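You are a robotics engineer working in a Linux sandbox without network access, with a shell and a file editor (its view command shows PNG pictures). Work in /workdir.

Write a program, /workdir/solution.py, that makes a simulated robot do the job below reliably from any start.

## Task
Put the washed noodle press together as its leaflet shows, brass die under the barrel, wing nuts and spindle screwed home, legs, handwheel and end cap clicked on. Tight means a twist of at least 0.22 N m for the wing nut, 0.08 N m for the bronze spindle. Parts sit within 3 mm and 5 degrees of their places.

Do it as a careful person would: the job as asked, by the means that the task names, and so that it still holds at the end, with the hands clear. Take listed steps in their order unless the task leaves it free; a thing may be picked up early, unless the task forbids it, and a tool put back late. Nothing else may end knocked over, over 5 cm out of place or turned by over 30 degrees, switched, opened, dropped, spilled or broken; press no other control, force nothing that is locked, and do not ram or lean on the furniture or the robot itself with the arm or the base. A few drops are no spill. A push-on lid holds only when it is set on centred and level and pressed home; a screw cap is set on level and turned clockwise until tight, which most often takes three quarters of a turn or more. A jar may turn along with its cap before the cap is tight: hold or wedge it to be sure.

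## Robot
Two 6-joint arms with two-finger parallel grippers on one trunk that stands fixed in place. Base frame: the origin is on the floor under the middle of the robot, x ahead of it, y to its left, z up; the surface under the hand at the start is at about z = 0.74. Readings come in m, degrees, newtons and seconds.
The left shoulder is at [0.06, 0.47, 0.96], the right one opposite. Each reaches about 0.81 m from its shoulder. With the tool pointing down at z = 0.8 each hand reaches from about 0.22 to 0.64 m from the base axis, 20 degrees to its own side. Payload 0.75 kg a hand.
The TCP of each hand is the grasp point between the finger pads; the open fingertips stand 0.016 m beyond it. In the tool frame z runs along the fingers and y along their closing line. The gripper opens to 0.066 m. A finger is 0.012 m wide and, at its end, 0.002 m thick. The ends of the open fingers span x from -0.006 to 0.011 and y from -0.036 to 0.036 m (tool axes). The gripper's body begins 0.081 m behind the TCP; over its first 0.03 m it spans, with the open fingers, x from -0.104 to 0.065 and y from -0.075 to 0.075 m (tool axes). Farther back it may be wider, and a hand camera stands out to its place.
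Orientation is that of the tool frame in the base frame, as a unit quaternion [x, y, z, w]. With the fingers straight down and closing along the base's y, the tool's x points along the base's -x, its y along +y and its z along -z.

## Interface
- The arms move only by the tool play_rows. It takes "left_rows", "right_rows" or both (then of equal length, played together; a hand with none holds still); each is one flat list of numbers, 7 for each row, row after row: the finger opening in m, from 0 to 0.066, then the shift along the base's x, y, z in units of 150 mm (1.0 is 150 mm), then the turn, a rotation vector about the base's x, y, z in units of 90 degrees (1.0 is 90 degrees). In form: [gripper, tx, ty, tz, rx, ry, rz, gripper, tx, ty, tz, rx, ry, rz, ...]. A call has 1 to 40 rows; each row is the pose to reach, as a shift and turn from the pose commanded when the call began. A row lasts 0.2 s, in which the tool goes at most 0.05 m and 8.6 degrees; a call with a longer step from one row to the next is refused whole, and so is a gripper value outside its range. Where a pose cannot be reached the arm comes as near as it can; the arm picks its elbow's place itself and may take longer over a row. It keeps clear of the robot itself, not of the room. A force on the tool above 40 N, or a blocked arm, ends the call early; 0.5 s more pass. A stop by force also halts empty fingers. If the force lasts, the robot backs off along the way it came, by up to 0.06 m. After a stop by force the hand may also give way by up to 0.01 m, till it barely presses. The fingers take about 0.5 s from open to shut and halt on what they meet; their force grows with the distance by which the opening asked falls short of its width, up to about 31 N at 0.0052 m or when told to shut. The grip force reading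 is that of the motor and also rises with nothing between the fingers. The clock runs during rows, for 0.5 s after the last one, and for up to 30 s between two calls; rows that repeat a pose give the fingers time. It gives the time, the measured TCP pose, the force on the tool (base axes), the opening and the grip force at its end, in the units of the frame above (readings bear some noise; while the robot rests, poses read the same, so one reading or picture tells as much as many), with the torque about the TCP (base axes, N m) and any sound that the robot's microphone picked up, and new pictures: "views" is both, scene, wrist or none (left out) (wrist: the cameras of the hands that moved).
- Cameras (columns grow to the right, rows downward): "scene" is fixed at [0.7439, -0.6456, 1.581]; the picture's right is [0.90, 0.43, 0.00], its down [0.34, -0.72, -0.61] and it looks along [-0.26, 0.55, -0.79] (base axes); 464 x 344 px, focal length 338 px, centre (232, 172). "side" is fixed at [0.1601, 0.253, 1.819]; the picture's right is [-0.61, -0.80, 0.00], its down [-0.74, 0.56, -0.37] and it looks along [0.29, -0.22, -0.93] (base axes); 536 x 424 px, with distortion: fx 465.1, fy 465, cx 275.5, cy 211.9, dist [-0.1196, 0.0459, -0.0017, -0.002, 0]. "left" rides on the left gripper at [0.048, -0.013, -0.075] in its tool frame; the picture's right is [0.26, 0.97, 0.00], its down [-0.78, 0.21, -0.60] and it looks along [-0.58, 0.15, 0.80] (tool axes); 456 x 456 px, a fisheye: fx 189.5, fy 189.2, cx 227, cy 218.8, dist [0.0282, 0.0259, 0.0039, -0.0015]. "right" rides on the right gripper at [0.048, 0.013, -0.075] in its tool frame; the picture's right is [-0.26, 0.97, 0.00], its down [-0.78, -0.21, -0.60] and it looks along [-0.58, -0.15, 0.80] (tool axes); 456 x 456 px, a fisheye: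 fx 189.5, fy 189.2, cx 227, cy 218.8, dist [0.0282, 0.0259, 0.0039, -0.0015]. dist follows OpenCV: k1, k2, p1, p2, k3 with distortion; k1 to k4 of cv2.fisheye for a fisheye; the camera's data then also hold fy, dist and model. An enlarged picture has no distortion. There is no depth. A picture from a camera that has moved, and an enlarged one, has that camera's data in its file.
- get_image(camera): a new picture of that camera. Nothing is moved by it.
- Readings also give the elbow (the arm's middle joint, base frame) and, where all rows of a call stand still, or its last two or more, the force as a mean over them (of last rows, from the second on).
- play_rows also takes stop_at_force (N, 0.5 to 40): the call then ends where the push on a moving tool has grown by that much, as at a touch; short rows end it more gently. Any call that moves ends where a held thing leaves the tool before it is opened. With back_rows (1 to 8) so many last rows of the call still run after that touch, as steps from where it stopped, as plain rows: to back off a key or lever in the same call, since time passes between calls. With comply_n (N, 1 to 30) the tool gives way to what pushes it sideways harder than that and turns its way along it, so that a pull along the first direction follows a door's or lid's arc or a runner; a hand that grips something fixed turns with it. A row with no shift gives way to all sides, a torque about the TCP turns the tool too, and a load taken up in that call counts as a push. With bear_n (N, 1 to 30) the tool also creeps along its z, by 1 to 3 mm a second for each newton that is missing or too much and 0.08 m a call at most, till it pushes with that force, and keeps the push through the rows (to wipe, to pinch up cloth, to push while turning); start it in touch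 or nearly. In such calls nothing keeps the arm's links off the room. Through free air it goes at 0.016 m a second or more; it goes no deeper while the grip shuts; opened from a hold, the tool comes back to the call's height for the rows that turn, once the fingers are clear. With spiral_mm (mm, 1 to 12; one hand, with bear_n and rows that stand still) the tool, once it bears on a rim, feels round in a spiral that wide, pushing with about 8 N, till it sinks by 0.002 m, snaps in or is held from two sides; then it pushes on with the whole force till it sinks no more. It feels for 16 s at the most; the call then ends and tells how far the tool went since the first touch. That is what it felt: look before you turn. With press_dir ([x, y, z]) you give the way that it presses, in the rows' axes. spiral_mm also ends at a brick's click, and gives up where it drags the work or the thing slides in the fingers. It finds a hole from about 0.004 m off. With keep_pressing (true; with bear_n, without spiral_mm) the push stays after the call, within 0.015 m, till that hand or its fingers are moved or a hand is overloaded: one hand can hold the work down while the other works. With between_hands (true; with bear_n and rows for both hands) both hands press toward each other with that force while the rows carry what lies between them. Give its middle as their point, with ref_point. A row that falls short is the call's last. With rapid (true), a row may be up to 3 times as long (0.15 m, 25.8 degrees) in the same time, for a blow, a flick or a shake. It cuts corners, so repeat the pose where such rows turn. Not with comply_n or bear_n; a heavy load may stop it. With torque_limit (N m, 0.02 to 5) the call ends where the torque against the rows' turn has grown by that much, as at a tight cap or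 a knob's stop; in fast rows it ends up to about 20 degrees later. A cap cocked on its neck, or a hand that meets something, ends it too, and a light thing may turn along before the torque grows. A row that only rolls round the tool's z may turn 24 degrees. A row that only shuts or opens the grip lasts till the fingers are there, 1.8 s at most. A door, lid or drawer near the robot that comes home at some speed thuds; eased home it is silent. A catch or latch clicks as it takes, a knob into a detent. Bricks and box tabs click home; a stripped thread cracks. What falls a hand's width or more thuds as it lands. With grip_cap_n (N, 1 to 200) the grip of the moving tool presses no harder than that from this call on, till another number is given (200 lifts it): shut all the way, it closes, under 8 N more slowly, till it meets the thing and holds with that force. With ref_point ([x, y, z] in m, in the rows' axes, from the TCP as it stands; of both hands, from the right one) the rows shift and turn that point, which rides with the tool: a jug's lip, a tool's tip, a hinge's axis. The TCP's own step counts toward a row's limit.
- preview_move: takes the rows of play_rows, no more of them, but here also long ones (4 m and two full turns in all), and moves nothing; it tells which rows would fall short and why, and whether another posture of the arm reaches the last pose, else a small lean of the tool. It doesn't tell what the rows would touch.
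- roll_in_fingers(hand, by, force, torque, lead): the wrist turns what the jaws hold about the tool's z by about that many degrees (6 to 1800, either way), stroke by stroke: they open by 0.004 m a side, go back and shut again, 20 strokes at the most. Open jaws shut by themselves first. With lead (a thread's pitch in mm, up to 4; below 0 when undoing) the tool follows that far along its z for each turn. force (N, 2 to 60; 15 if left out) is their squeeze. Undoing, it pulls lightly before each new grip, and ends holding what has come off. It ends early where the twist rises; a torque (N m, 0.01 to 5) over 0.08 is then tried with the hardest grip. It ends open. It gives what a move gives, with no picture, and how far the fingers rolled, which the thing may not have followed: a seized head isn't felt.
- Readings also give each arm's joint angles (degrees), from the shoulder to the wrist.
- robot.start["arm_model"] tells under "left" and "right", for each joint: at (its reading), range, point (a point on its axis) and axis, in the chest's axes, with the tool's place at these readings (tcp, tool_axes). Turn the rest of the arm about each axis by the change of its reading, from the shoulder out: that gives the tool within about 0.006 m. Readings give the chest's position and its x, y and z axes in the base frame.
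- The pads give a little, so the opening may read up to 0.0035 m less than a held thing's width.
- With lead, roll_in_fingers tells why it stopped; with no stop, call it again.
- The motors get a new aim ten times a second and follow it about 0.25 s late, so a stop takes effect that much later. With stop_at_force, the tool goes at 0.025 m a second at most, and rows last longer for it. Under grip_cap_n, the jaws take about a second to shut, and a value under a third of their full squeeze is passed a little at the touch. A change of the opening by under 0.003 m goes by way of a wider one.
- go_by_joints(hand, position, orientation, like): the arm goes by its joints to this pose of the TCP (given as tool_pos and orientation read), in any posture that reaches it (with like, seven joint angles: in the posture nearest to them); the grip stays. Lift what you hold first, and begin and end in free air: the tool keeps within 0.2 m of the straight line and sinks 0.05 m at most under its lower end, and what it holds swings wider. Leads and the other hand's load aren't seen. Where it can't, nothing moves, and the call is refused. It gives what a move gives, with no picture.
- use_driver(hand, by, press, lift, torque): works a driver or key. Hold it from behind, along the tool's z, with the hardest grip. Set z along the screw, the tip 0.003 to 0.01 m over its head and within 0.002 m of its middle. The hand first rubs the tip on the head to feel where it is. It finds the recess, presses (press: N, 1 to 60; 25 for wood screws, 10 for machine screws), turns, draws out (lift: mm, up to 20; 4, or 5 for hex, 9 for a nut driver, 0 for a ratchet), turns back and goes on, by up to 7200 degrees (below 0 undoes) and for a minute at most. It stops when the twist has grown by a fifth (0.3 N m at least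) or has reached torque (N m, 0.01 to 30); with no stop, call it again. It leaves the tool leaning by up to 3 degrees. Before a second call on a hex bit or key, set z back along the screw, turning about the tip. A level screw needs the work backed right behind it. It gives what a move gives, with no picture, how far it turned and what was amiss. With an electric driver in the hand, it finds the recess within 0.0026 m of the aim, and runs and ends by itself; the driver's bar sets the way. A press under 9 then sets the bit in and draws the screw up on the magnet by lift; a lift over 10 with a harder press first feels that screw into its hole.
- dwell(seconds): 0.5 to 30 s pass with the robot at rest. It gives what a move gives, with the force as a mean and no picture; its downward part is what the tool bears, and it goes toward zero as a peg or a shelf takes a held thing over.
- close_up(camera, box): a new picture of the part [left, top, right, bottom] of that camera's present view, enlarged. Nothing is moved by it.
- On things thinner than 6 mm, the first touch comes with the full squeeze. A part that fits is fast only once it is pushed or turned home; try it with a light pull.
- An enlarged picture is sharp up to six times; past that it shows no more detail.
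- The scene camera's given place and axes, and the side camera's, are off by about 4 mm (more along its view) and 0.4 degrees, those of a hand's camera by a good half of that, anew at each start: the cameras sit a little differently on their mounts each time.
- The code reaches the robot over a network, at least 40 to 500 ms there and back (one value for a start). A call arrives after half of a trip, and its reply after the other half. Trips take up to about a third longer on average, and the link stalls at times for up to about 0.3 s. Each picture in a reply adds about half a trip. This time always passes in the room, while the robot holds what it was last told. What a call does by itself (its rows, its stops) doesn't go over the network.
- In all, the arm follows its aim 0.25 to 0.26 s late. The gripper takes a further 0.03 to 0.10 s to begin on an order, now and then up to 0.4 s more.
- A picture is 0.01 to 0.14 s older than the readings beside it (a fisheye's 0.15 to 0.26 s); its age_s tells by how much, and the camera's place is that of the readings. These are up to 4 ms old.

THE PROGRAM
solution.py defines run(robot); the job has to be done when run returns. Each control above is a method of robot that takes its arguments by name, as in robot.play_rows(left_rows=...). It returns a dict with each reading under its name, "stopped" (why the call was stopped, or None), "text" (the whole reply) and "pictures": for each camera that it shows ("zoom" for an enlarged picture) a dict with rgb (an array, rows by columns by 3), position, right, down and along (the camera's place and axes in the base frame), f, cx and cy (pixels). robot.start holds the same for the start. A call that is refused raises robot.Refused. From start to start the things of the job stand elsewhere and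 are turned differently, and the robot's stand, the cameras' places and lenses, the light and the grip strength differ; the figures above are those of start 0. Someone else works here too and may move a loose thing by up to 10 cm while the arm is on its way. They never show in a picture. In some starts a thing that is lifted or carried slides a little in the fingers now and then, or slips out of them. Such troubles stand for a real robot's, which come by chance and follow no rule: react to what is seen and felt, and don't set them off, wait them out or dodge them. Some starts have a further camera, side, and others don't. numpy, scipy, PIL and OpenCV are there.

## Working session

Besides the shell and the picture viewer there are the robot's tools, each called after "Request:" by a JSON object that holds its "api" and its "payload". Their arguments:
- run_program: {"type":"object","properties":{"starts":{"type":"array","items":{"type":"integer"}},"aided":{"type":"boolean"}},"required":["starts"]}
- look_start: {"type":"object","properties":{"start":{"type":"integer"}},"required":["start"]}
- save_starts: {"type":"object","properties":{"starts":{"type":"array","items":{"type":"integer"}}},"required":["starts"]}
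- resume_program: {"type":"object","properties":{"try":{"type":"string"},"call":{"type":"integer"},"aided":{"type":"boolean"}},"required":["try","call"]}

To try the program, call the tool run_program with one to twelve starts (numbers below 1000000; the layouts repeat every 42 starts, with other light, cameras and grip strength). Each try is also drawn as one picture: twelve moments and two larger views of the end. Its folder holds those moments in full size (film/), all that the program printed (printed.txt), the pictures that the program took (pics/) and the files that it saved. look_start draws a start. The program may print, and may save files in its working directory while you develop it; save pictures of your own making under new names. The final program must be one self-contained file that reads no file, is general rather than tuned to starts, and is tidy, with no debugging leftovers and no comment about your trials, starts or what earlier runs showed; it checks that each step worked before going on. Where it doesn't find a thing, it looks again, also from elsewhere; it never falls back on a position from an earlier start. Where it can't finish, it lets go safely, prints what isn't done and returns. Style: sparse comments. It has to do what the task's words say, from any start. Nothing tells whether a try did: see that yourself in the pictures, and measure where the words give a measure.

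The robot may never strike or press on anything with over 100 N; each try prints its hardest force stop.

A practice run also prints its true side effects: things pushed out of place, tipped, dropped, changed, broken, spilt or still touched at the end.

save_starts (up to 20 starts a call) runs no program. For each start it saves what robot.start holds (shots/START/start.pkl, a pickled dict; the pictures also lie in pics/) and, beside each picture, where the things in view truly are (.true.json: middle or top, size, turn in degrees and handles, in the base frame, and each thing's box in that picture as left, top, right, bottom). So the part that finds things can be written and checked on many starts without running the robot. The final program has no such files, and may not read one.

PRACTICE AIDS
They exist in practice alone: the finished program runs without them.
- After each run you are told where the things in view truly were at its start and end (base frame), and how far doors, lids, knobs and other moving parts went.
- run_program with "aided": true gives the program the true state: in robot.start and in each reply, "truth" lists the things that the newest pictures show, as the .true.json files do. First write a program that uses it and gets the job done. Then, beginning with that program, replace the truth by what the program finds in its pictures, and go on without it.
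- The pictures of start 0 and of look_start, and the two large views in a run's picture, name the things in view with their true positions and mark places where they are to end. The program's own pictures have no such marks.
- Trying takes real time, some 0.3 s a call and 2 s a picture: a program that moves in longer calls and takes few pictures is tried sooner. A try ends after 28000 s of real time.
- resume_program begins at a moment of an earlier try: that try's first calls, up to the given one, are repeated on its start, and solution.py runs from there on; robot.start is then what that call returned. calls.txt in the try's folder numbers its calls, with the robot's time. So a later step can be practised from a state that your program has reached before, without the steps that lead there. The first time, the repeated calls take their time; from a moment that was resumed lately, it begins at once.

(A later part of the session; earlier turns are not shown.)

```bash
cd /workdir; cat src/f_plan.py
```

```text
# ---------------------------------------------------------------- room to move

FAR = 0.03
LEAST_ROOM, LEAST_MARGIN = 3 * MM, 3 * MM
CLUTTER_HEIGHT = 0.05


class Thing:
    """A thing with its pose: in the room, or in the hand while it is held."""

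    def __init__(self, kind, pose, shape=None):
        self.kind, self.pose, self.shape = kind, pose, shape or kind.shape
        self.name, self.faintest = (kind.name, kind.faintest) if kind else ("", 0.0)
        self.fitted, self.quality = False, 0.0

    @property
    def body(self):
        return self.shape, self.pose


class Scene:
    """The known things, and a map of where anything else stands."""

    def __init__(self):
        self.things, self.daring = [], 0.0
        self.apart = np.full(Sheet.SIZE, 1.0, np.float32)
        self.height = np.full(Sheet.SIZE, CLUTTER_HEIGHT, np.float32)
        self.bare = np.zeros(Sheet.SIZE, np.float32)

    def named(self, name):
        return [t for t in self.things if t.name == name]

    @contextlib.contextmanager
    def changed(self, added=(), gone=()):
        before = self.things
        self.things = [t for t in before if t not in gone and t not in added] + list(added)
        try:
            yield
        finally:
            self.things = before

    def covers(self, but=None):
        return [(t.shape, t.pose, -0.12 * MM) for t in self.things if t is not but]

    @staticmethod
    def footprint(thing):
        P = Sheet.places() + UP * (thing.pose[2, 3] + 4 * MM)
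        near = np.linalg.norm(P - thing.pose[:3, 3], axis=-1) < 2 * thing.shape.radius + FAR
        near[near] = thing.shape.distance(apply(inv(thing.pose), P[near])) < 0.016
        return near

    def add_found(self, thing):
        """Adds a thing that may have been taken for clutter."""
        self.things.append(thing)
        self.apart = cv2.distanceTransform(((self.apart > 0) | self.footprint(thing)).astype(np.uint8), cv2.DIST_L2, 3) * MM

    def map_clutter(self, sheets):
        seen = np.any([s.weight > 0 for s in sheets], 0)
        bench = np.any([(s.weight > 0) & (paint_match(s.tones.astype(np.float32), "bench") > 0.4) for s in sheets], 0)
        x, y, _ = np.moveaxis(Sheet.places(), -1, 0)
        own = np.any([self.footprint(thing) for thing in self.things], 0)
        odd = cv2.morphologyEx((seen & ~bench & ~own).astype(np.uint8), cv2.MORPH_OPEN, np.ones((5, 5)))
        self.bare = cv2.distanceTransform(((seen | own) & (odd == 0)).astype(np.uint8), cv2.DIST_L2, 3) * MM
        odd = cv2.morphologyEx(odd * (x > WORK_AREA[0, 0] + 0.01), cv2.MORPH_CLOSE, np.ones((13, 13)))
        depth = cv2.distanceTransform(odd, cv2.DIST_L2, 3) * MM
        odd[(y < -0.3) & (x < 0.66) & (depth < 0.025)] = 0
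        self.apart = cv2.distanceTransform(1 - odd, cv2.DIST_L2, 3) * MM
        self.height = np.clip(1.8 * depth * ((x > 0.62) & (np.abs(y) < 0.33)), CLUTTER_HEIGHT, 0.25)

    def lookup(self, table, P):
        at = np.clip(((P[..., :2] - Sheet.CORNER) / MM).astype(int), 0, np.array(Sheet.SIZE) - 1)
        return table[at[..., 0], at[..., 1]]

    def distances(self, P, target=None, bonus=0.0):
        """How far points lie from everything, up to FAR; from the middle of the target, bonus is added."""
        z = P[:, 2] - BENCH
        d = np.minimum(z, FAR)
        d = np.minimum(d, np.maximum(P[:, 0] - 0.19, z - 0.11))
        low = np.nonzero((z < CLUTTER_HEIGHT + FAR) | (P[:, 0] > 0.62))[0]
        above = z[low] - self.lookup(self.height, P[low])
        d[low] = np.minimum(d[low], np.hypot(self.lookup(self.apart, P[low]), np.maximum(above, 0)))
        x, y = P[:, 0].copy(), P[:, 1].copy()
        for thing in self.things:
            centre, span = apply(thing.pose, thing.shape.middle), np.abs(thing.pose[:3, :3]) @ (thing.shape.high - thing.shape.middle) + FAR
            near = np.nonzero((z < centre[2] + span[2] - BENCH) & (np.abs(x - centre[0]) < span[0]) & (np.abs(y - centre[1]) < span[1]))[0]
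            if len(near):
                local = apply(inv(thing.pose), P[near])
                spared = bonus[near % len(bonus)] * (np.hypot(*local[:, :2].T) < 0.043) if thing is target else 0
                d[near] = np.minimum(d[near], thing.shape.distance(local) + spared)
        return d

    def room(self, arm, poses, width, load=None, target=None, close=True):
        """The least room round the hand, forearm and load (shape, pose in the hand) at each tool pose."""
        poses = np.asarray(poses).reshape(-1, 4, 4)
        if len(poses) > 100:
            return np.concatenate([self.room(arm, part, width, load, target, close) for part in np.array_split(poses, len(poses) // 50)])
        P, allowed, pads = hand_skin(arm.hand, width)
        if load:
            P = np.vstack([P, apply(load[1], load[0].hull)])
        P = np.concatenate([P @ np.swapaxes(poses[:, :3, :3], 1, 2) + poses[:, None, :3, 3], arm.forearm(poses)], 1)
        allowed, bonus = (np.pad(a * close, (0, P.shape[1] - len(a))) for a in (allowed, pads * 7 * MM))
        d = self.distances(P.reshape(-1, 3), target, bonus).reshape(P.shape[:2])
        return np.where(d > -0.7 * MM, d + allowed + self.daring, d).min(1, initial=FAR)


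def route(scene, arm, goal, width, load=None):
    """Joint angles, one set to a row, that take the arm clear of everything to the true pose goal."""
    start = arm.true_of(arm.read)
    poses = [start, goal]
    for end in (start, goal):
        inward = unit((arm.shoulder - end[:3, 3]) * [1, 1, 0])
        backward = unit(-end[:3, 2] * [1, 1, 0] + 0.05 * inward)
        moves = [UP * up + inward * back for up, back in ((0.04, 0), (0.1, 0), (0.07, 0.05), (0.16, 0.04), (0.1, 0.13), (0.22, 0.13))]
        moves += [-0.05 * end[:3, 2], -0.11 * end[:3, 2], 0.06 * backward + 0.015 * UP, 0.11 * backward + 0.04 * UP]
        poses += [shifted(end, d) for d in moves]
        poses += [frame(arm.shoulder - inward * out + UP * up, tool_turn(np.arctan2(-inward[1], -inward[0]), 25 * DEG))
                  for out, up in ((0.4, 0.05), (0.42, 0.16))]
    poses = np.array(poses)
    poses = poses[(arm.margin(poses) > 0) | (np.arange(len(poses)) < 2)]
    nodes = arm.true_joints(poses)
    nodes[0], nodes[1] = arm.angles, arm.joints(arm.read_of(goal))
    ends = scene.room(arm, poses[:2], width, load, close=False)
    offsets = [gap(arm.rough_pose(nodes[k]), poses[k]) for k in (0, 1)]
    scale = np.array([0.55, 0.55, 0.4, 0.2, 0.22, 0.17])

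    def length(a, b):
        return norm((nodes[a] - nodes[b]) * scale)

    def leg(a, b):
        count = int(length(a, b) / 0.012) + 2
        qs = nodes[a] + np.linspace(0, 1, count)[:, None] * (nodes[b] - nodes[a])
        away = np.linalg.norm((qs[:, None] - nodes[:2]) * scale, axis=-1)
        tools = arm.rough_pose(qs)
        tools[:, :3, 3] += np.exp(-away / 0.08) @ np.array(offsets)[:, :3]
        room = scene.room(arm, tools, width, load, close=False)
        needed = np.minimum(0.026, (np.minimum(ends, 0.012) - 2.5 * MM + 0.16 * np.maximum(away - 0.04, 0)).min(1))
        return qs, room, float((room - needed).min())

    for slack in (0, 4 * MM, 9 * MM):
        queue, done = [(length(0, 1), 0.0, [0], [])], set()
        while queue:
            _, cost, path, legs = heapq.heappop(queue)
            if path[-1] in done:
                continue
            if len(path) > 1:
                qs, room, spare = leg(*path[-2:])
                if spare < -slack:
                    continue
                legs = legs + [(qs, room)]
            if path[-1] == 1:
                return paced(legs, scale)
            done.add(path[-1])
            for n in set(range(len(nodes))) - done:
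                total = cost + length(path[-1], n) + 0.02
                heapq.heappush(queue, (total + length(n, 1), total, path + [n], legs))
    raise Stuck(f"the {arm.hand} arm has no clear way")


def paced(legs, scale):
    """Rows along the legs: slow where room is short, at corners and at both ends."""
    rows = []
    for qs, room in legs:
        total = norm((qs[-1] - qs[0]) * scale) + 1e-6
        room = cv2.erode(room.astype(np.float32), np.ones((5, 1))).ravel()
        gone = 0.0
        while gone < total:
            pace = np.interp(np.interp(gone / total, np.linspace(0, 1, len(room)), room), [0.008, FAR], [0.007, 0.034])
            gone = min(total, gone + min(pace, 0.008 + 0.7 * gone, 0.003 + 0.45 * (total - gone)))
            rows.append(qs[0] + (qs[-1] - qs[0]) * gone / total)
    return rows


# ---------------------------------------------------------------- grasps

class Grasp:
    """The tool's pose in a part's frame, the part's width there, and the squeeze."""

    def __init__(self, pose, width, force, cost, play=22):
        self.pose, self.width, self.force, self.cost = pose, width * MM, force, cost
        self.opening = min(OPEN, self.width + play * MM)
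        self.release = min(OPEN, self.width + 10 * MM)


# Height of the lowest fingertip corner, depth of the part's axis on the pads, width (all mm) and squeeze (N).
PINCHES = {"leg": (32, 2, 22, 200), "table": (9.5, 10, 50.3, 200), "seal": (0, 11, 58.7, 9), "barrel": (40, 3, 58.3, 200),
           "piston": (60, 8, 18, 200), "lid": (7.5, 9, 58.3, 200), "yoke": (2, 8, 36, 200), "wing nut": (1.5, 10, 18, 200),
           "spindle": (33, 8, 29.7, 200), "handwheel": (10.7, 10, 27.9, 200), "end cap": (2, 9, 22, 200),
           "brass die": (10.5, 10, 44, 200), "black die": (6, 9, 44, 200), "white die": (6, 9, 44, 200)}


def pinch(tip, depth, tilt, azimuth=0.0, x=0.0):
    R = tool_turn(azimuth, tilt)
    z = tip + (16 - depth) * np.cos(tilt) + 4.5 * abs(np.sin(tilt))
    return frame((np.array([x, 0, z]) - R @ [2.5, 0, depth]) * MM, R)


@functools.cache
def grasps_for(name):
    grasps = []
    for degrees in range(-20, 66, 5):
        tilt, cost = degrees * DEG, ((degrees - 22) / 25) ** 2
        if name == "dish":
            for side in (-1, 1):
                wall = frame((0, side * 35.5 * MM, 13 * MM), about(0, -side * 19 * DEG))
                grasps.append(Grasp(wall @ pinch(0, 9, tilt), 3, 200, cost, 17))
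            continue
        tip, depth, width, force = PINCHES[name]
        if name == "table":
            past_posts = (80, 90, 100) if degrees > 30 else (20, 30, 40, 50, 130, 140, 150, 160) if degrees < 20 else ()
            grasps += [Grasp(pinch(tip, depth, tilt, a * DEG), width, force, cost) for a in past_posts]
        elif name == "yoke":
            for x, higher in itertools.product((0, -12, -24, -34), (0, 3, 6) if degrees > 45 else (0,)):
                grasps.append(Grasp(pinch(tip + higher, depth, tilt, 0, x), width, force, cost + (x / 12) ** 2 + higher, 30))
        else:
            grasps.append(Grasp(pinch(tip, depth, tilt), width, force, cost))
            if name == "barrel":
                grasps.append(Grasp(pinch(52, 8, tilt), width, force, cost + 0.5))
            if name == "wing nut":
                grasps.append(Grasp(pinch(4, 9, tilt, np.pi / 2), 37.6, 15, cost + 1.5, 18))
    return grasps


def holds_for(name):
    """Ways to pull a large part over the bench: the table by a post, the yoke with the fingertips behind it."""
    if name == "table":
        ways = itertools.product((45, 75), range(0, 51, 10), range(0, 360, 20))
        return [Grasp(pinch(tip, 4, tilt * DEG, a * DEG, POST_X), 12.9, 200, tip / 50) for tip, tilt, a in ways]
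    holds = []
    for x, tilt in itertools.product((-24, -12, 0, 12, 24), np.arange(30, 56, 5) * DEG) if name == "yoke" else ():
        behind = 18 + 8.5 * np.tan(tilt + 12 * DEG) + 4 / np.cos(tilt + 12 * DEG) + 4.5 * np.cos(tilt)
        holds.append(Grasp(shifted(pinch(5, 16, tilt, np.pi / 2, x), [0, behind * MM, 0]), 44, 0, (x / 20) ** 2 + 2 * tilt, 0))
    return holds


def turns_of(period, skews=(0.0,)):
    """The turns of a part that a grasp may go by, with their costs."""
    turns = np.arange(0, 2 * np.pi - 1e-6, period or 10 * DEG)
    return (turns[:, None] + skews).ravel(), np.tile((np.array(skews) / (9 * DEG)) ** 2, len(turns))


def rate(scene, arm, grasps, place, turns, target=None, rise=0.0):
    """For each grasp the least cost of working at the part's pose place, and the part's pose turned to suit."""
    turned = place @ np.array([flat(0, 0, 0, a) for a in turns[0]])
    tools = turned[None] @ np.array([g.pose for g in grasps])[:, None]
    raised = tools.copy()
    raised[..., 2, 3] += rise
    margin = np.minimum(arm.margin(tools), arm.margin(raised)) + scene.daring
    q = arm.true_joints(tools)
    costs = (np.maximum(0.045 - margin, 0) / 0.02) ** 2 + (q[..., 3] / 1.1) ** 2 + (q[..., 5] / 2.0) ** 2 + 0.03 / np.maximum(margin, 1e-4) + turns[1]
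    costs[margin < LEAST_MARGIN] = np.inf
    widths = np.array([g.opening if target else g.release for g in grasps])
    for width in set(widths):
        test = np.isfinite(costs) & (widths == width)[:, None]
        if test.any():
            room = np.minimum(scene.room(arm, tools[test], width, target=target), scene.room(arm, (tools[test] + raised[test]) / 2, width, target=target))
            costs[test] += np.where(room < LEAST_ROOM, np.inf, (np.maximum(0.016 - room, 0) / 0.005) ** 2 + 0.01 / np.maximum(room - 2 * MM, 1e-4))
    return costs.min(1), turned[costs.argmin(1)]


def rate_takes(scene, arms, thing):
    """Each arm's rates for taking a thing. A yoke may be gripped askew, as it then swings flat to the pads."""
    skews = [0.0]
    with scene.changed([thing]):
        for side in (-1, 1) if thing.name == "yoke" and thing.pose[2, 3] < BENCH + 0.01 else ():
            skews += itertools.takewhile(lambda a: fits(scene, thing, spin(thing.pose, a), 5 * MM), side * DEG * np.array([10, 20, 30]))
        return [rate(scene, arm, grasps_for(thing.name), thing.pose, turns_of(thing.kind.period, skews), thing, 0.03) for arm in arms]


def standoff(scene, arm, aim, width, target):
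    """The shift from a grasp to a pose in free air along a straight way, and the least room on that way."""
    back, lengths, choices = -aim[:3, 2], np.arange(0.005, 0.16, 0.005), []
    for k, way in enumerate(unit([UP, UP + back, back, back * [1, 1, 0] + 0.4 * UP])):
        poses = np.array([shifted(aim, way * d) for d in lengths])
        tight = np.minimum.accumulate(scene.room(arm, poses, width, target=target))
        loose = scene.room(arm, poses, width, close=False)
        merit = 2 * np.minimum(tight, 0.011) + np.minimum(loose, 0.015) - 0.05 * lengths - 0.0004 * k
        barred = (lengths < 0.03) | (arm.margin(poses) + scene.daring < 0)
        best = (merit - barred).argmax()
        choices.append((merit[best] - barred[best], way * lengths[best], min(tight[best], loose[best]) - barred[best]))
    return max(choices, key=lambda c: c[0])[1:]


def free_height(scene, arm, heights):
    """The first of these rises of the hand at which it and its load are clear of everything, or the last within reach."""
    poses = np.array([shifted(arm.true_of(arm.read), h * UP) for h in heights])
    poses = poses[:max(1, np.minimum.accumulate(arm.margin(poses) > -2 * MM).sum())]
    clear = scene.room(arm, poses, arm.width, arm.held.body, close=False) > 8 * MM
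    return heights[clear.argmax() if clear.any() else len(poses) - 1]


def fits(scene, thing, T, room):
    """Whether the thing would stand free on the bench at T."""
    foot = apply(T, thing.shape.hull[thing.shape.hull[:, 2] < 0.02] * [1, 1, 0] + UP * 6 * MM)
    lows = [other.shape.distance(apply(inv(other.pose), foot)).min() for other in scene.things if other is not thing]
    return min(lows) > room and scene.lookup(scene.bare, foot).min() > room - 3 * MM


def rests_for(scene, thing):
    """Free places on the bench that both arms reach, roomiest first."""
    P = grid(np.arange(0.3, 0.62, 0.01), np.arange(-0.3, 0.4, 0.01), BENCH).reshape(-1, 3)
    room = scene.lookup(scene.bare, P)
    for other in scene.things:
        for z in (4 * MM, 12 * MM):
            room = np.minimum(room, other.shape.distance(apply(inv(other.pose), P + UP * z)))
    room = room - min(thing.shape.high[:2])
    merit, places = np.minimum(room, 0.06) - 0.15 * np.hypot(P[:, 0] - 0.33, P[:, 1]), []
    merit[room < 0.011] = -np.inf
    while len(places) < (6 if thing.kind.large else 10) and np.isfinite(merit.max()):
        places.append(P[merit.argmax()])
        merit[np.linalg.norm(P - places[-1], axis=1) < 0.04] = -np.inf
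    rests = [flat(*p, a) for p in places for a in (np.arange(0, np.pi, 20 * DEG) if thing.kind.period else [0])]
    return [T for T in rests if not thing.kind.large or fits(scene, thing, T, 0.011)]


# ---------------------------------------------------------------- plans

HOVER = 9 * MM
DETOUR = 7.0


class Seat:
    """Where a part goes: its pose, the heights above it (mm) where it meets an opening, and the part that takes it up."""

    def __init__(self, name, pose, entries=(), host=None, click=False, clear=0.0, force=0, any_way_round=False):
        self.name, self.pose, self.entries, self.host = name, pose, [e * MM for e in entries], host
        self.period = 0.0 if any_way_round else KINDS[name].period
        self.click, self.force = click, 24 if click else force
        self.clear = max([clear * MM] + self.entries)
        self.rise = self.clear + HOVER
        self.meant, self.part = None, None


class Plan:
    """One arm takes a thing, turned as source, with a grasp and carries or drags it to goal: its seat or a rest."""

    def __init__(self, cost=np.inf, thing=None, arm=None, grasp=None, source=None, goal=None):
        self.cost, self.thing, self.arm, self.grasp, self.source, self.goal = cost, thing, arm, grasp, source, goal
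        self.resting = self.dragging = False
        self.gripped, self.tries = 0.0, 0


def cheapest(plans):
    return min(plans, key=lambda p: p.cost, default=Plan())


def way_cost(scene, plan, there, turned, width):
    """The cost of the open hand's way to or from a thing."""
    with scene.changed([there]):
        room = standoff(scene, plan.arm, turned @ plan.grasp.pose, width, there)[1]
    return np.inf if room < 2 * MM else (max(0.007 - room, 0) / 0.002) ** 2


def best_plan(scene, arms, thing, takes, puts):
    """The cheapest carry in which the open hand also has a way to the thing and away from it."""
    grasps, best = grasps_for(thing.name), Plan()
    plans = [Plan(cost + grasp.cost, thing, arm, grasp, source, goal) for arm, (take, sources), (put, goals) in zip(arms, takes, puts)
             for cost, grasp, source, goal in zip(take + put, grasps, sources, goals)]
    for plan in sorted(plans, key=lambda p: p.cost)[:12]:
        if plan.cost < best.cost:
            plan.cost += way_cost(scene, plan, thing, plan.source, plan.grasp.opening)
            plan.cost += way_cost(scene, plan, Thing(thing.kind, plan.goal), plan.goal, plan.grasp.release)
            best = cheapest([best, plan])
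    return best


def ease(scene, arms, thing):
    """The cost of lifting a thing and setting it down again."""
    takes = rate_takes(scene, arms, thing)
    with scene.changed(gone=[thing]):
        return best_plan(scene, arms, thing, takes, takes).cost


def drags_for(scene, arm, thing):
    """Straight pulls over free bench, with a turn where the fingers have a grip."""
    holds = holds_for(thing.name)
    with scene.changed([thing]):
        costs, sources = rate(scene, arm, holds, thing.pose, turns_of(thing.kind.period), thing)
    plans = [Plan(cost + hold.cost, thing, arm, hold, source) for cost, hold, source in zip(costs, holds, sources) if np.isfinite(cost)]
    plans = sorted(plans, key=lambda p: p.cost)[:6]
    for plan in plans:
        plan.cost += way_cost(scene, plan, thing, plan.source, plan.grasp.opening)
    plan = cheapest(plans)
    if not np.isfinite(plan.cost):
        return
    tool, gripping = plan.source @ plan.grasp.pose, plan.grasp.force > 0
    back = unit((arm.shoulder - tool[:3, 3] if gripping else -tool[:3, 2]) * [1, 1, 0])
    for swing, turn in itertools.product((0, -0.6, 0.6) if gripping else (0, -0.25, 0.25), (0, -0.06, 0.06) if gripping else (0,)):
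        for step in range(1, 13):
            goal = nudged(plan.source, np.r_[rot(UP * swing) @ back * 0.01 * step, UP * turn * step], tool[:3, 3])
            hand = goal @ plan.grasp.pose
            if not fits(scene, thing, goal, min(step, 4) * 2 * MM) or arm.margin(hand) < 0 or scene.room(arm, hand, plan.grasp.opening)[0] < 4 * MM:
                break
            if step in (4, 6, 9, 12):
                drag = copy.copy(plan)
                drag.goal, drag.dragging = goal, True
                yield drag


def plan_move(scene, arms, thing, seat):
    """The plan that takes the thing to its seat; or, where that is much better, first to another place on the bench."""
    def least(*rates):
        return min(sum(costs for costs, _ in own).min() for own in zip(*rates))

    grasps, takes = grasps_for(thing.name), rate_takes(scene, arms, thing)
    with scene.changed(gone=[thing]):
        puts = [rate(scene, arm, grasps, seat.pose, turns_of(seat.period), None, seat.rise) for arm in arms]
        plan = best_plan(scene, arms, thing, takes, puts)
        floor = min((put + [g.cost for g in grasps]).min() for put, _ in puts)
        for rest in rests_for(scene, thing) if plan.cost > least(takes) + floor + DETOUR + 2 else ():
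            stand_in = Thing(thing.kind, rest)
            there = rate_takes(scene, arms, stand_in)
            if least(takes, there) + least(there, puts) + DETOUR < plan.cost:
                first = best_plan(scene, arms, thing, takes, there)
                first.cost += best_plan(scene, arms, stand_in, there, puts).cost + DETOUR
                first.resting = True
                plan = cheapest([plan, first])
        for arm in arms if thing.kind.large and thing.pose[2, 3] < BENCH + 0.01 and plan.cost > floor + 4 * DETOUR else ():
            for drag in drags_for(scene, arm, thing):
                stand_in = Thing(thing.kind, drag.goal)
                there = rate_takes(scene, arms, stand_in)
                drag.cost += min(best_plan(scene, arms, stand_in, there, puts).cost, 2 * least(there) + floor + 3 * DETOUR) + 2 * DETOUR
                plan = cheapest([plan, drag])
    return plan


def replan(scene, plan, seat):
    """Suits a carry to how the thing has come to lie in the hand; turns to a rest if the seat is out of reach or refuses."""
    arm, held, grasp = plan.arm, plan.thing, copy.copy(plan.grasp)
    grasp.pose = inv(held.pose)
    places = [] if plan.resting or plan.tries > 1 else [(seat, 0.0)]
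    places += [(Seat(held.name, T), 100.0) for T in rests_for(scene, held)]
    places += [(Seat(held.name, plan.source), 120.0)] * bool(plan.source[2, 3] < BENCH + 0.015)
    rated = [(rate(scene, arm, [grasp], place.pose, turns_of(place.period), None, place.rise), extra) for place, extra in places]
    options = [(costs[0] + extra, goals[0], extra > 0) for (costs, goals), extra in rated if np.isfinite(costs[0])]
    if not options:
        raise Stuck(f"there is no place to set the {held.name} down")
    _, plan.goal, plan.resting = min(options, key=lambda option: option[0])
```

```bash
cd /workdir; sed -n 1,300p src/g_work.py
```

```text
# ---------------------------------------------------------------- looking

SURE, PASSABLE = 0.7, 0.6
TOURS = (((0.4, 0.36), (0.62, 0.3), (0.42, 0.1), (0.42, -0.1), (0.62, -0.28), (0.4, -0.34)), ((0.5, -0.4), (0.5, -0.15), (0.5, 0.15), (0.5, 0.43)))


def root(cov):
    return np.linalg.cholesky(cov + np.diag([0.1 * MM] * 3 + [0.02 * DEG] * 3) ** 2)


def moved_pivot(spread, old, new):
    """Errors given as shift and turn about one point, as they look about another."""
    return np.vstack([spread[:3] - skews(new - old) @ spread[3:], spread[3:]])


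def aligned(T, like, period):
    """T turned about its own axis, by what leaves it looking the same, to be nearest to like."""
    turn = yaw_of(inv(T) @ like)
    return spin(T, turn - wrap(turn, period) if period else turn)


def upright(T):
    return flat(*T[:3, 3], yaw_of(T))


class Workplace:
    """The two arms, the cameras and what is known of the bench."""

    def __init__(self, robot):
        self.link, self.scene = Link(robot), Scene()
        self.arms = [Arm(self.link, hand) for hand in HANDS]
        self.fixed = {name: View(picture) for name, picture in robot.start["pictures"].items() if name not in HANDS}
        self.parks = {arm.hand: self.best_park(arm) for arm in self.arms}
        self.active, self.base, self.carry, self.lost = list(self.arms), None, None, None

    # ---- moving

    def best_park(self, arm):
        side = 1 if arm.hand == "left" else -1
        P = grid(np.arange(0.28, 0.72, 0.02), np.arange(-0.44, 0.5, 0.02), BENCH + 0.02).reshape(-1, 3)

        def hides(T):
            bodies = arm_bodies(arm.shoulder, arm.joints(T))
            return sum((2 if name == "scene" else 1) * (view.hidden(P, bodies) & view.inside(view.project(P))).sum() for name, view in self.fixed.items())

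        parks = [frame(arm.shoulder + [0.24 * np.cos(a), 0.24 * np.sin(a), 0.1], tool_turn(a, 0)) for a in side * DEG * np.array([-20, 10, 55, -50, -80])]
        return min(parks, key=hides)

    def travel(self, arm, goal):
        for other in self.active:
            if other is not arm:
                self.park(other)
        self.active = [arm]
        arm.follow(route(self.scene, arm, goal, max(arm.opening, arm.width), arm.held and arm.held.body), learn=False)

    def park(self, arm):
        if arm in self.active:
            arm.follow(route(self.scene, arm, arm.true_of(self.parks[arm.hand]), arm.width), learn=False)
            self.active = [a for a in self.active if a is not arm]

    # ---- finding

    def tiles(self, name):
        """Enlarged pictures of the whole bench from a fixed camera."""
        lens = self.fixed[name]
        P = np.concatenate([grid(np.linspace(*WORK_AREA[:, 0], 20), np.linspace(*WORK_AREA[:, 1], 40), z) for z in (BENCH, BENCH + 0.06)])
        uv = lens.project(P.reshape(-1, 3))
        uv = uv[lens.inside(uv, 0)]
        size, views = lens.size / 2.6, []
        if len(uv) < 50:
            return views
        low, high = uv.min(0), np.maximum(uv.max(0), uv.min(0) + size)
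        counts = np.ceil((high - low) / (size - 6)).astype(int)
        for corner in itertools.product(*(np.linspace(low[k], high[k] - size[k], counts[k]) for k in (0, 1))):
            box = np.r_[corner, corner + size]
            if np.all((uv > box[:2]) & (uv < box[2:]), 1).sum() > 12:
                box = np.clip(box, 0, np.tile(lens.size, 2)).astype(int).tolist()
                views.append(View(self.link.call("close_up", camera=name, box=box)["pictures"]["zoom"]))
        for view in views:
            view.pose = lens.pose @ inv(lens.given) @ view.given
            view.blockers = [b for arm in self.arms for b in arm_bodies(arm.shoulder, arm.angles)]
        return views

    def fixed_views(self):
        for arm in self.arms:
            self.park(arm)
        return {name: views for name in self.fixed for views in [self.tiles(name)] if views}

    def find_base(self, groups):
        fits = []
        for views in groups.values():
            for score, T in search([Sheet(views)], KINDS["base"])[:1]:
                fit = fit_body(views, SHAPES["base"], T, spread_of([4, 4, 0], [0, 0, 2]))
                DEV.note("base", score, fit.quality, fit.count)  # dev
                if score > PASSABLE and fit.quality > 0.45:
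                    fits.append(fit)
        if not fits:
            return False
        best = max(fits, key=lambda f: f.quality * f.count).pose
        agreeing = [gap(best, f.pose) for f in fits if abs(gap(best, f.pose)[5]) < 3 * DEG]
        self.base = Thing(KINDS["base"], nudged(best, np.mean(agreeing, 0)))
        self.base.fitted = True
        for name in groups.keys() & self.fixed.keys():
            views = groups[name]
            before = views[0].pose.copy()
            fit = fit_camera(views, [self.base.body], before, spread_of(6, 0.45))
            self.fixed[name].pose = fit.pose @ inv(before) @ self.fixed[name].pose
        return True

    def claim(self, sheets, thing):
        self.scene.things.append(thing)
        for sheet in sheets:
            sheet.cover(*thing.body)

    def find_all(self, groups, least):
        """Searches the pictures for every part; tells the names of those not found."""
        sheets, missing = [Sheet(views) for views in groups], []
        self.scene.things = []
        self.claim(sheets, self.base)
        for kind in list(KINDS.values())[1:]:
            found = []
            for score, T in search(sheets, kind):
                if score > least and len(found) < kind.count and self.vacant(kind, T):
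                    DEV.note("found", kind.name, score, T[:2, 3], yaw_of(T) / DEG, quiet=True)  # dev
                    found.append(Thing(kind, T))
                    self.claim(sheets, found[-1])
                    if kind.name == "seal":
                        self.claim(sheets, Thing(None, flat(*T[:2, 3], BENCH), SHAPES["stand"]))
            missing += [kind.name] * (kind.count - len(found)) * (kind.name != "holder")
        self.scene.map_clutter(sheets)
        return missing

    def vacant(self, kind, T):
        P = apply(T, kind.inner)
        return all(t.shape.distance(apply(inv(t.pose), P)).min() > -1 * MM for t in self.scene.things)

    def locate(self, arm, views, tool, things):
        """The true pose of the hand, from known things in its pictures."""
        q = arm.angles
        spread = 1.3 * root(arm.misreading.predict(q)[1] + np.diag([0.6 * MM] * 3 + [0.2 * DEG] * 3) ** 2)
        rest = [(t.shape, t.pose, 2 * MM) for t in self.scene.things if t not in things]
        fit = fit_camera(views, [t.body for t in things], tool, spread, rest)
        DEV.note("locate", fit.quality, fit.count, gap(tool, fit.pose) / UNITS)  # dev
        if fit.quality < 0.4 or fit.count < 50:
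            return None
        loose = 0.0 if all(t.fitted for t in things) else 1.5 * MM
        arm.misreading.add(q, gap(arm.read, fit.pose), fit.cov + np.diag([loose, loose, loose, 0, 0, 0]) ** 2)
        return fit.pose

    def overlook(self, arm, centre, height, tilt, swing=0.0, sharp=False):
        """Looks down on a part of the bench; gives the pictures once the hand's pose in them is known."""
        out = unit((centre - arm.shoulder) * [1, 1, 0])
        T = frame(centre * [1, 1, 0] + UP * (BENCH + height), tool_turn(np.arctan2(out[1], out[0]) + swing, tilt))
        while arm.margin(T) < 0.02 and norm(T[:3, 3] - arm.shoulder) > 0.3:
            T = shifted(T, -0.01 * out)
        while self.scene.room(arm, T, OPEN, close=False)[0] < 0.025 and T[2, 3] < BENCH + 0.36:
            T = shifted(T, 0.015 * UP - 0.008 * out)
        arm.opening = OPEN
        self.travel(arm, T)
        spots = [centre + rot(UP * a) @ out * 0.07 for a in (-2.2, 2.2)] if sharp else []
        views, tool = arm.views(*[(spot, 0.13) for spot in spots], whole=True)
        found = self.locate(arm, views, tool, self.scene.things) if self.base else tool
        DEV.show("overlook", views[-1:], [t.body for t in self.scene.things])  # dev
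        return views if found is not None else None

    def tour(self, spots):
        looks = [self.overlook(self.arms[y < 0], np.array([x, y, BENCH]), 0.22, 0.0, sharp=True) for x, y in spots]
        return [views for views in looks if views]

    def survey(self):
        """Finds the base and the parts, and learns how the arms misread their poses."""
        for arm in self.arms:
            arm.resync()
        groups = self.fixed_views()
        spots = [(0.44, 0.08), (0.44, -0.08), (0.4, 0.2)]
        while not self.find_base(groups):
            if not spots:
                raise Setback("the press base is not to be seen")
            groups["hand"] = self.tour([spots.pop(0)])[0]
        groups = list(groups.values())
        missing = self.find_all(groups, SURE)
        DEV.note("missing", missing)  # dev
        axis = self.base.pose[:3, 3]
        for arm in self.arms:
            side = 1 if arm.hand == "left" else -1
            for centre, height, tilt, swing in ((axis + [-0.08, side * 0.08, 0], 0.22, 12, 0), (axis + [-0.07, side * 0.07, 0], 0.18, 32, 25 * side),
                                                (np.array([0.42, side * 0.24, BENCH]), 0.2, 12, -25 * side)):
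                with contextlib.suppress(Stuck):
                    self.overlook(arm, centre, height, tilt * DEG, swing * DEG)
        if missing:
            groups += self.tour(TOURS[0])
            if self.find_all(groups, SURE):
                self.find_all(groups, PASSABLE)

    def nearest_arm(self, point):
        return min(self.arms, key=lambda arm: norm(arm.shoulder - point) - 0.1 * (arm in self.active))

    def inspect(self, arm, thing, pose):
        """Fits a thing's edges near a pose, in a fresh picture."""
        views, tool = arm.views((apply(pose, thing.shape.middle), thing.shape.radius + 0.03), whole=True)
        self.locate(arm, views, tool, [t for t in self.scene.things if t.fitted and t is not thing])
        fit = fit_body(views[:1], thing.shape, pose, spread_of([1.5, 1.5, 3], [4, 4, 4 * bool(thing.kind.period)]), self.scene.covers(thing))
        DEV.note("inspect", thing.name, fit.quality, fit.count, gap(pose, fit.pose) / UNITS)  # dev
        DEV.show("inspect", views[:1], [(thing.shape, fit.pose)])  # dev
        return fit

    def search_in(self, groups, thing, area, least):
        """Searches pictures for a thing that is not in the scene; tells whether it was found and put there."""
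        sheets, kind = [Sheet(views) for views in groups if views], copy.copy(thing.kind)
        if thing.pose is not None:
            kind.rests = BENCH
        for sheet, other in itertools.product(sheets, self.scene.things):
            sheet.cover(*other.body)
        for score, T in search(sheets, kind, area) if sheets else ():
            DEV.note("searched", kind.name, score, T[:2, 3], yaw_of(T) / DEG)  # dev
            if score > least and self.vacant(kind, T):
                if thing.pose is not None and norm(T[:3, 3] - thing.pose[:3, 3]) < 8 * MM:
                    thing.faintest -= 0.06
                thing.pose, thing.fitted = T, False
                self.scene.add_found(thing)
                return True
        return False

    def search_near(self, thing):
        centre = thing.pose[:3, 3]
        views = self.overlook(self.nearest_arm(centre), centre, 0.2, 0.0, sharp=True)
        area = np.clip(centre[:2] + [[-0.15], [0.15]], *(WORK_AREA + [[-0.04], [0.06]]))
        return self.search_in([views], thing, area, SURE)

    def search_widely(self, thing):
        if self.search_in(self.fixed_views().values(), thing, WORK_AREA, SURE):
            return True
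        return any(self.search_in(self.tour(spots), thing, WORK_AREA, PASSABLE) for spots in TOURS)

    def lose(self, thing):
        """Notes that a thing has to be looked for, beginning where it was last."""
        if self.carry and self.carry.thing is thing:
            arm = self.carry.arm
            thing.pose = arm.true_of(arm.read) @ thing.pose
            self.carry, arm.held, arm.load = None, None, 0.0
        else:
            self.scene.things.remove(thing)
        self.lost = thing


# ---------------------------------------------------------------- handling

class Handling(Workplace):
    """Takes things, and sets them down or into their seats."""

    def sight(self, arm, thing, doubt):
        """Measures where a thing stands from the hand; gives the hand's true pose."""
        centre = apply(thing.pose, thing.shape.middle)
        views, tool = arm.views((centre, thing.shape.radius + 0.022))
        own = spread_of([doubt, doubt, 0.3], [0, 0, doubt * 0.03 / thing.kind.size * bool(thing.kind.period)])
        hand = moved_pivot(1.2 * root(arm.misreading.predict(arm.angles)[1]), tool[:3, 3], centre)
        fit = fit_body(views, thing.shape, thing.pose, root(own @ own.T + hand @ hand.T), self.scene.covers(thing), most=70)
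        DEV.note("sight", thing.name, fit.quality, fit.count, gap(thing.pose, fit.pose) / UNITS)  # dev
        DEV.show("sight", views, [(thing.shape, fit.pose)])  # dev
        if fit.quality < thing.faintest:
            self.lose(thing)
            raise Setback("it is not where it was")
        pose = flat(*fit.pose[:2, 3], thing.pose[2, 3], yaw_of(fit.pose))
        true = pose @ inv(fit.pose) @ tool
        cov = moved_pivot(root(fit.cov + own @ own.T + np.diag([2 * MM, 2 * MM, 0.3 * MM, 0, 0, 3 * DEG]) ** 2), centre, tool[:3, 3])
        arm.misreading.add(arm.angles, gap(arm.read, true), cov @ cov.T)
        thing.pose = pose
        return true

    def steer(self, arm, tool, aim):
        """The read pose that brings the hand from its true pose now, tool, to aim."""
        return arm.read_of(nudged(aim, gap(tool, arm.true_of(arm.read))))

    def reach_for(self, plan):
        """Sets the open fingers at the grasp and closes them; gives the read pose that they were aimed at."""
        arm, grasp, thing = plan.arm, plan.grasp, plan.thing
        turn = yaw_of(inv(thing.pose) @ plan.source)
        away = standoff(self.scene, arm, plan.source @ grasp.pose, grasp.opening, thing)[0]
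        arm.opening = grasp.opening
        self.travel(arm, shifted(plan.source @ grasp.pose, away))
        tool = self.sight(arm, thing, 4)
        aim = spin(thing.pose, turn) @ grasp.pose
        arm.line(self.steer(arm, tool, shifted(aim, 0.85 * away)), self.steer(arm, tool, shifted(aim, 3 * MM * UP)))
        tool = self.sight(arm, thing, 1)
        aim = self.steer(arm, tool, spin(thing.pose, turn) @ grasp.pose)
        for _ in range(3):
            arm.line(aim)
            DEV.note("at grasp", gap(aim, arm.read) / UNITS)  # dev
            if norm(gap(aim, arm.read)[:3]) < 2 * MM:
                break
        if grasp.force:
            arm.grip(min(grasp.opening, grasp.width + 5 * MM), 0.0, force=grasp.force)
            plan.gripped = arm.width
            DEV.note("width", arm.width / MM, arm.reading("gripper_force"))  # dev
            if not max(grasp.width - 4.5 * MM, 1 * MM) < arm.width < grasp.width + 3 * MM:
                arm.grip(grasp.opening)
                self.withdraw(arm, thing)
                self.lose(thing)
                raise Setback("the fingers missed it")
        return aim
```

```bash
cd /workdir; sed -n 301,600p src/g_work.py
```

```text
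    def drag(self, plan):
        arm, thing, tool = plan.arm, plan.thing, plan.source @ plan.grasp.pose
        self.reach_for(plan)
        pull = gap(tool, plan.goal @ plan.grasp.pose)
        try:
            arm.line(nudged(arm.read, pull), pace=4 * MM, learn=False)
            thing.pose = nudged(thing.pose, pull, tool[:3, 3])
            arm.grip(plan.grasp.opening)
            self.withdraw(arm, thing)
        finally:
            self.lose(thing)

    def take(self, plan):
        arm, grasp, thing = plan.arm, plan.grasp, plan.thing
        aim = self.reach_for(plan)
        miss = plan.source[:3, :3].T @ gap(aim, arm.read)[:3]
        closing = grasp.pose[:3, 1]
        thing.pose, thing.quality = inv(shifted(grasp.pose, miss - closing * (miss @ closing))), 0.0
        self.scene.things.remove(thing)
        arm.held, self.carry = thing, plan
        arm.lift(free_height(self.scene, arm, np.arange(0.03, 0.081, 0.005)))
        DEV.note("load", arm.load)  # dev
        views, tool = arm.views((apply(arm.true_of(arm.read) @ thing.pose, thing.shape.middle), thing.shape.radius + 0.02))
        self.feel(arm, views, tool, 2.0)

    def check_hold(self):
        if self.carry and self.carry.arm.width < 0.5 * self.carry.gripped:
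            self.lose(self.carry.thing)
            raise Setback("it has slipped out of the fingers")

    def feel(self, arm, views, tool, doubt):
        """Measures how the held thing lies in the hand, seeking farther down if it has slid; tells whether it was seen."""
        self.check_hold()
        held, covers = arm.held, self.scene.covers()
        turn = np.kron(np.eye(2), tool[:3, :3])

        def fit_from(T, doubt):
            spread = turn @ spread_of([doubt, 0.4 * doubt, doubt], [0.5 * doubt, 1.5 * doubt, 0.5 * doubt])
            spread = moved_pivot(spread, tool[:3, 3], apply(T, held.shape.middle))
            if held.kind.period:
                spread = np.c_[spread, np.r_[0, 0, 0, T[:3, 2]] * doubt * (0.7 if held.kind.large else 3) * DEG]
            return fit_body(views, held.shape, T, spread, covers, most=50)

        T = tool @ held.pose
        fit = fit_from(T, doubt)
        if fit.quality < max(0.52, held.quality - 0.12):
            slides = np.arange(0, min(held.shape.high[2], 0.036), 7 * MM)
            starts = [nudged(T, np.r_[-slide * T[:3, 2], pitch * DEG * tool[:3, 1]], tool[:3, 3]) for slide in slides for pitch in (0, -9, 9)]
            other = max((fit_from(start, 2.5) for start in starts), key=lambda f: f.quality * min(f.count, 0.7 * fit.count + 1))
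            DEV.note("sought", fit.quality, other.quality, other.count, gap(T, other.pose) / UNITS)  # dev
            fit = other if other.quality > fit.quality + 0.07 else fit
        pose = inv(tool) @ (fit.pose if held.kind.period else aligned(fit.pose, T, 0))
        DEV.note("feel", fit.quality, fit.count, gap(held.pose, pose) / UNITS)  # dev
        DEV.show("feel", views, [(held.shape, fit.pose)])  # dev
        if fit.quality < held.faintest - 0.04:
            return False
        held.pose, held.quality = pose, fit.quality
        return True

    def measure(self, arm, seat, doubt):
        """The hand's true pose by the seat, with the held thing and the seat measured in the same pictures."""
        held = arm.held
        centre = (apply(arm.true_of(arm.read) @ held.pose, held.shape.middle) + seat.pose[:3, 3] + UP * seat.clear) / 2
        views, tool = arm.views((centre, held.shape.radius + 0.03), whole=True)
        if not self.feel(arm, views[:1], tool, doubt) and seat.host:
            raise Setback("it is not to be made out in the fingers")
        for view in views:
            view.blockers.append((held.shape, tool @ held.pose, 1 * MM))
        located = self.locate(arm, views, tool, [t for t in self.scene.things if t.fitted or not seat.host])
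        true = tool if located is None else located
        if seat.host:
            host, loose = self.scene.named(seat.host)[0], 4 if located is None else 1
            fit = fit_body(views[:1], host.shape, host.pose, spread_of([0.6, 0.6, 0.3], 0) * loose, self.scene.covers(host))
            DEV.note("host", fit.quality, fit.count, gap(host.pose, fit.pose)[:3] / MM)  # dev
            if fit.quality > 0.4:
                true = shifted(true, host.pose[:3, 3] - fit.pose[:3, 3])
            elif located is None:
                raise Setback("the press is not to be made out from here")
        DEV.show("measure", views, [t.body for t in self.scene.things] + [(held.shape, true @ held.pose)])  # dev
        return true

    def seek(self, arm, over, widest):
        """Bears lightly on a rim and feels round the read pose over in a spiral; tells whether the held thing sank."""
        level = arm.read[2, 3]
        over = shifted(over, (level - over[2, 3] - 0.5 * MM) * UP)
        radii = np.sqrt(np.arange(0.6 ** 2, widest ** 2, 0.27))
        spiral = np.c_[np.cos(6 * radii), np.sin(6 * radii), 0 * radii] * radii[:, None] * MM
        for stretch in np.array_split(spiral, len(spiral) // 5 + 1):
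            arm.follow([arm.joints(shifted(over, d)) for d in stretch], learn=False, force=-4 * UP)
            DEV.note("seek", norm(stretch[-1]) / MM, gap(over, arm.read) / UNITS, arm.reading("ft_force"))  # dev
            if arm.read[2, 3] < level - 1.3 * MM:
                return True
        return False

    def rock(self, arm, angle):
        """Bears lightly and turns the held thing to and fro."""
        here, centre = arm.read, (arm.true_of(arm.read) @ arm.held.pose)[:3, 3]
        turns = angle * np.sin(np.arange(1, 13) * np.pi / 6)
        arm.follow([arm.joints(nudged(here, np.r_[-0.5 * MM * UP, a * UP], centre)) for a in turns], learn=False, force=-4 * UP)

    def lower(self, arm, seated, entries):
        """Lowers the hand to a read pose through openings at these heights; tells how far it stays above."""
        def sink(stop):
            arm.line(shifted(seated, stop * UP), pace=3 * MM, learn=False)
            DEV.note("lowered", stop / MM, gap(seated, arm.read) / UNITS)  # dev
            return arm.read[2, 3] - seated[2, 3]

        for entry in entries:
            stop = max(entry - 6 * MM, -1.5 * MM)
            left = sink(stop)
            if left > entry - min(2.5 * MM, 0.4 * entry):
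                if self.seek(arm, seated, 4.3 if entry > 6 * MM else 2.2):
                    seated = shifted(seated, (arm.read - seated)[:3, 3] * [1, 1, 0])
                elif entry > 6 * MM:
                    return left
            if arm.held.kind.large and entry > 0.015:
                for angle in (1, 2, 3):
                    left = sink(entry - 11 * MM)
                    if left > entry - 8 * MM:
                        self.rock(arm, angle * DEG)
                    else:
                        break
                else:
                    return left
        left = sink(-1.5 * MM)
        if left > 4.5 * MM:
            self.rock(arm, 1 * DEG)
            left = sink(-3 * MM)
        return left

    def clicked(self, since):
        """Whether the last that was heard of a catch, after so many sounds, is that it took."""
        return [s for s in self.link.sounds[since:] if s in ("snap", "pop")][-1:] == ["snap"]

    def press(self, arm, since, most):
        """Presses down, harder by steps until a catch takes, and eases off slowly."""
        q, force = arm.angles, 0.0
        for level in (6, 11, 17, 24):
            if self.clicked(since) or level > most:
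                break
            arm.push(q, [-UP * f for f in np.linspace(force, level, 5)[1:]])
            q, force = arm.angles, level
            DEV.note("pressed", force, arm.reading("ft_force"))  # dev
        if force:
            arm.push(q, [-UP * f for f in np.linspace(force, 1.5, int(force / 2) + 2)[1:]])

    def workable(self, plan, seat):
        """Whether the hand has reach and room at the goal, with the thing as it lies in the fingers."""
        tools = np.array([shifted(plan.goal, h * UP) @ inv(plan.thing.pose) for h in (0, seat.rise)])
        return plan.arm.margin(tools).min() + self.scene.daring > 0 and self.scene.room(plan.arm, tools[0], plan.grasp.release)[0] > -2.5 * MM

    def put(self, plan, seat):
        """Brings the held thing into a seat, and makes sure of that while it is still held."""
        arm, held, goal, since = plan.arm, plan.thing, plan.goal, len(self.link.sounds)
        self.travel(arm, shifted(goal, (seat.rise + 5 * MM) * UP) @ inv(held.pose))
        for k in range(5):
            tool = self.measure(arm, seat, 0.7 if k else 1.5)
            if not self.workable(plan, seat):
                raise Setback("it has slid in the fingers")
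            aim, miss = goal @ inv(held.pose), gap(tool @ held.pose, goal)
            DEV.note("hover", miss / UNITS)  # dev
            if k == 4 or k and norm(miss[:2]) < 2 * MM and norm(miss[3:]) < 2 * DEG:
                break
            arm.line(self.steer(arm, tool, shifted(aim, seat.rise * UP)))
        seated = self.steer(arm, tool, aim)
        for k in range(3):
            arm.line(shifted(seated, UP * (seat.clear + (4 - k) * MM)))
            DEV.note("above", gap(seated, arm.read) / UNITS)  # dev
            if norm(gap(seated, arm.read)[:2]) < 0.6 * MM:
                break
        left = self.lower(arm, seated, seat.entries)
        if seat.force and left < 0.012:
            self.press(arm, since, seat.force)
        DEV.note("inside", left / MM, self.clicked(since))  # dev
        if seat.host:
            tool = self.measure(arm, seat, 1.0)
            miss = gap(goal, tool @ held.pose)
            DEV.note("seen at", miss / UNITS)  # dev
            inside = miss[2] < np.clip(0.6 * min(seat.entries, default=0), 2.8 * MM, 4.5 * MM) and norm(miss[:2]) < 3.5 * MM
            if not (self.clicked(since) if seat.click else inside):
                raise Setback("it did not go in")

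    def let_go(self, plan):
        arm, thing = plan.arm, plan.thing
        self.carry, arm.held, arm.load, thing.pose = None, None, 0.0, plan.goal
        self.scene.things.append(thing)
        arm.grip(plan.grasp.release)
        self.withdraw(arm, thing)

    def withdraw(self, arm, thing):
        away = standoff(self.scene, arm, arm.true_of(arm.read), arm.opening, thing)[0]
        arm.line(shifted(arm.read, away), learn=False)

    def regain(self):
        """Gets the working hand clear after a setback, and finds out whether it still has its load."""
        self.link.call("dwell", seconds=0.8)
        with contextlib.suppress(Setback):
            self.check_hold()
        for arm in self.active:
            if arm.held:
                arm.line(shifted(arm.read, free_height(self.scene, arm, np.arange(0, 0.081, 0.005)) * UP), pace=3 * MM, learn=False)
                continue
            if arm.opening < 2 * MM:
                arm.grip(min(arm.width + 0.014, OPEN))
            with self.scene.changed([self.lost] if self.lost and self.lost.pose[2, 3] < BENCH + 0.015 else []):
                if self.scene.room(arm, arm.true_of(arm.read), arm.opening, close=False)[0] < 0.01:
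                    self.withdraw(arm, self.lost)

    def look_at(self, thing, pose):
        """Goes where the hand's camera has a free view of a pose, and fits the thing there."""
        arm = self.nearest_arm(pose[:3, 3])
        out = unit((pose[:3, 3] - arm.shoulder) * [1, 1, 0])
        self.overlook(arm, pose[:3, 3] - 0.05 * out, pose[2, 3] - BENCH + thing.shape.high[2] + 0.06, 25 * DEG)
        return self.inspect(arm, thing, pose)

    def strayed(self, thing):
        """Whether a thing that is not seen in its seat turns up on the bench."""
        self.scene.things.remove(thing)
        try:
            return self.search_near(thing) or self.search_in(self.fixed_views().values(), thing, WORK_AREA, SURE)
        finally:
            if thing not in self.scene.things:
                self.scene.things.append(thing)

    def confirm(self, arm, seat, thing):
        """Looks whether a thing that was let go sits in its seat."""
        def astray(fit):
            off = gap(thing.pose, fit.pose)
            return norm(off[:2]) > 3.5 * MM or abs(off[2]) > 3.5 * MM or norm(off[3:5]) > 7 * DEG

        fit = self.inspect(arm, thing, thing.pose)
        if fit.quality < thing.faintest or astray(fit):
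            fit = self.look_at(thing, thing.pose)
        if fit.quality < thing.faintest - 0.05 and self.strayed(thing):
            raise Setback("it has fallen out of its seat")
        if fit.quality > thing.faintest and astray(fit) and not seat.click:
            thing.pose = upright(fit.pose)
            raise Setback("it sits askew")

    def refind(self, seat):
        """Looks for the lost part, also in its seat."""
        thing = self.lost or Thing(KINDS[seat.name], None)
        if thing.pose is None or not self.search_near(thing):
            for pose in () if thing.pose is None else (thing.pose, aligned(seat.pose, thing.pose, seat.period)):
                if norm(pose[:2, 3] - thing.pose[:2, 3]) < 0.03 and lean_of(pose) < 0.1 * DEG:
                    fit = self.look_at(thing, pose)
                    if fit.quality > thing.faintest + 0.08:
                        thing.pose = flat(*fit.pose[:2, 3], pose[2, 3], yaw_of(fit.pose))
                        self.scene.things.append(thing)
                        break
            else:
                if not self.search_widely(thing):
                    raise Setback("it is not to be found")
        self.lost = None

    def loose(self, name):
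        return [t for t in self.scene.named(name) if not t.fitted]

    def advance(self, seat):
        """Moves a part once: into its seat, or to a better place on the bench."""
        if self.lost or not (self.carry or self.loose(seat.name)):
            self.refind(seat)
        if not self.carry:
            plan = cheapest(plan_move(self.scene, self.arms, thing, seat) for thing in ([seat.meant] if seat.meant else self.loose(seat.name)))
            if not np.isfinite(plan.cost):
                raise Stuck("no hand can take it to its place")
            DEV.note("PLAN", seat.name, plan.arm.hand, plan.cost, "drag" if plan.dragging else "rest" if plan.resting else "seat", "tilt", 180 - lean_of(plan.grasp.pose) / DEG, plan.source[:2, 3], plan.goal[:2, 3])  # dev
            if plan.dragging:
                return self.drag(plan)
            self.take(plan)
        plan, since = self.carry, len(self.link.sounds)
        self.set_down(seat)
        if plan.resting:
            return None
        if seat.host:
            if seat.click and not self.clicked(since):
                raise Setback("its catch has come open")
            self.confirm(plan.arm, seat, plan.thing)
        plan.thing.fitted, seat.part = bool(seat.host), plan.thing
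        return None

    def set_down(self, seat):
        plan = self.carry

        def place():
            return Seat(seat.name, plan.goal) if plan.resting else seat

        if plan.tries > 1 or not self.workable(plan, place()):
            replan(self.scene, plan, seat)
            DEV.note("REPLAN", plan.resting, plan.goal[:2, 3])  # dev
        plan.tries += 1
        self.put(plan, place())
        self.let_go(plan)
```

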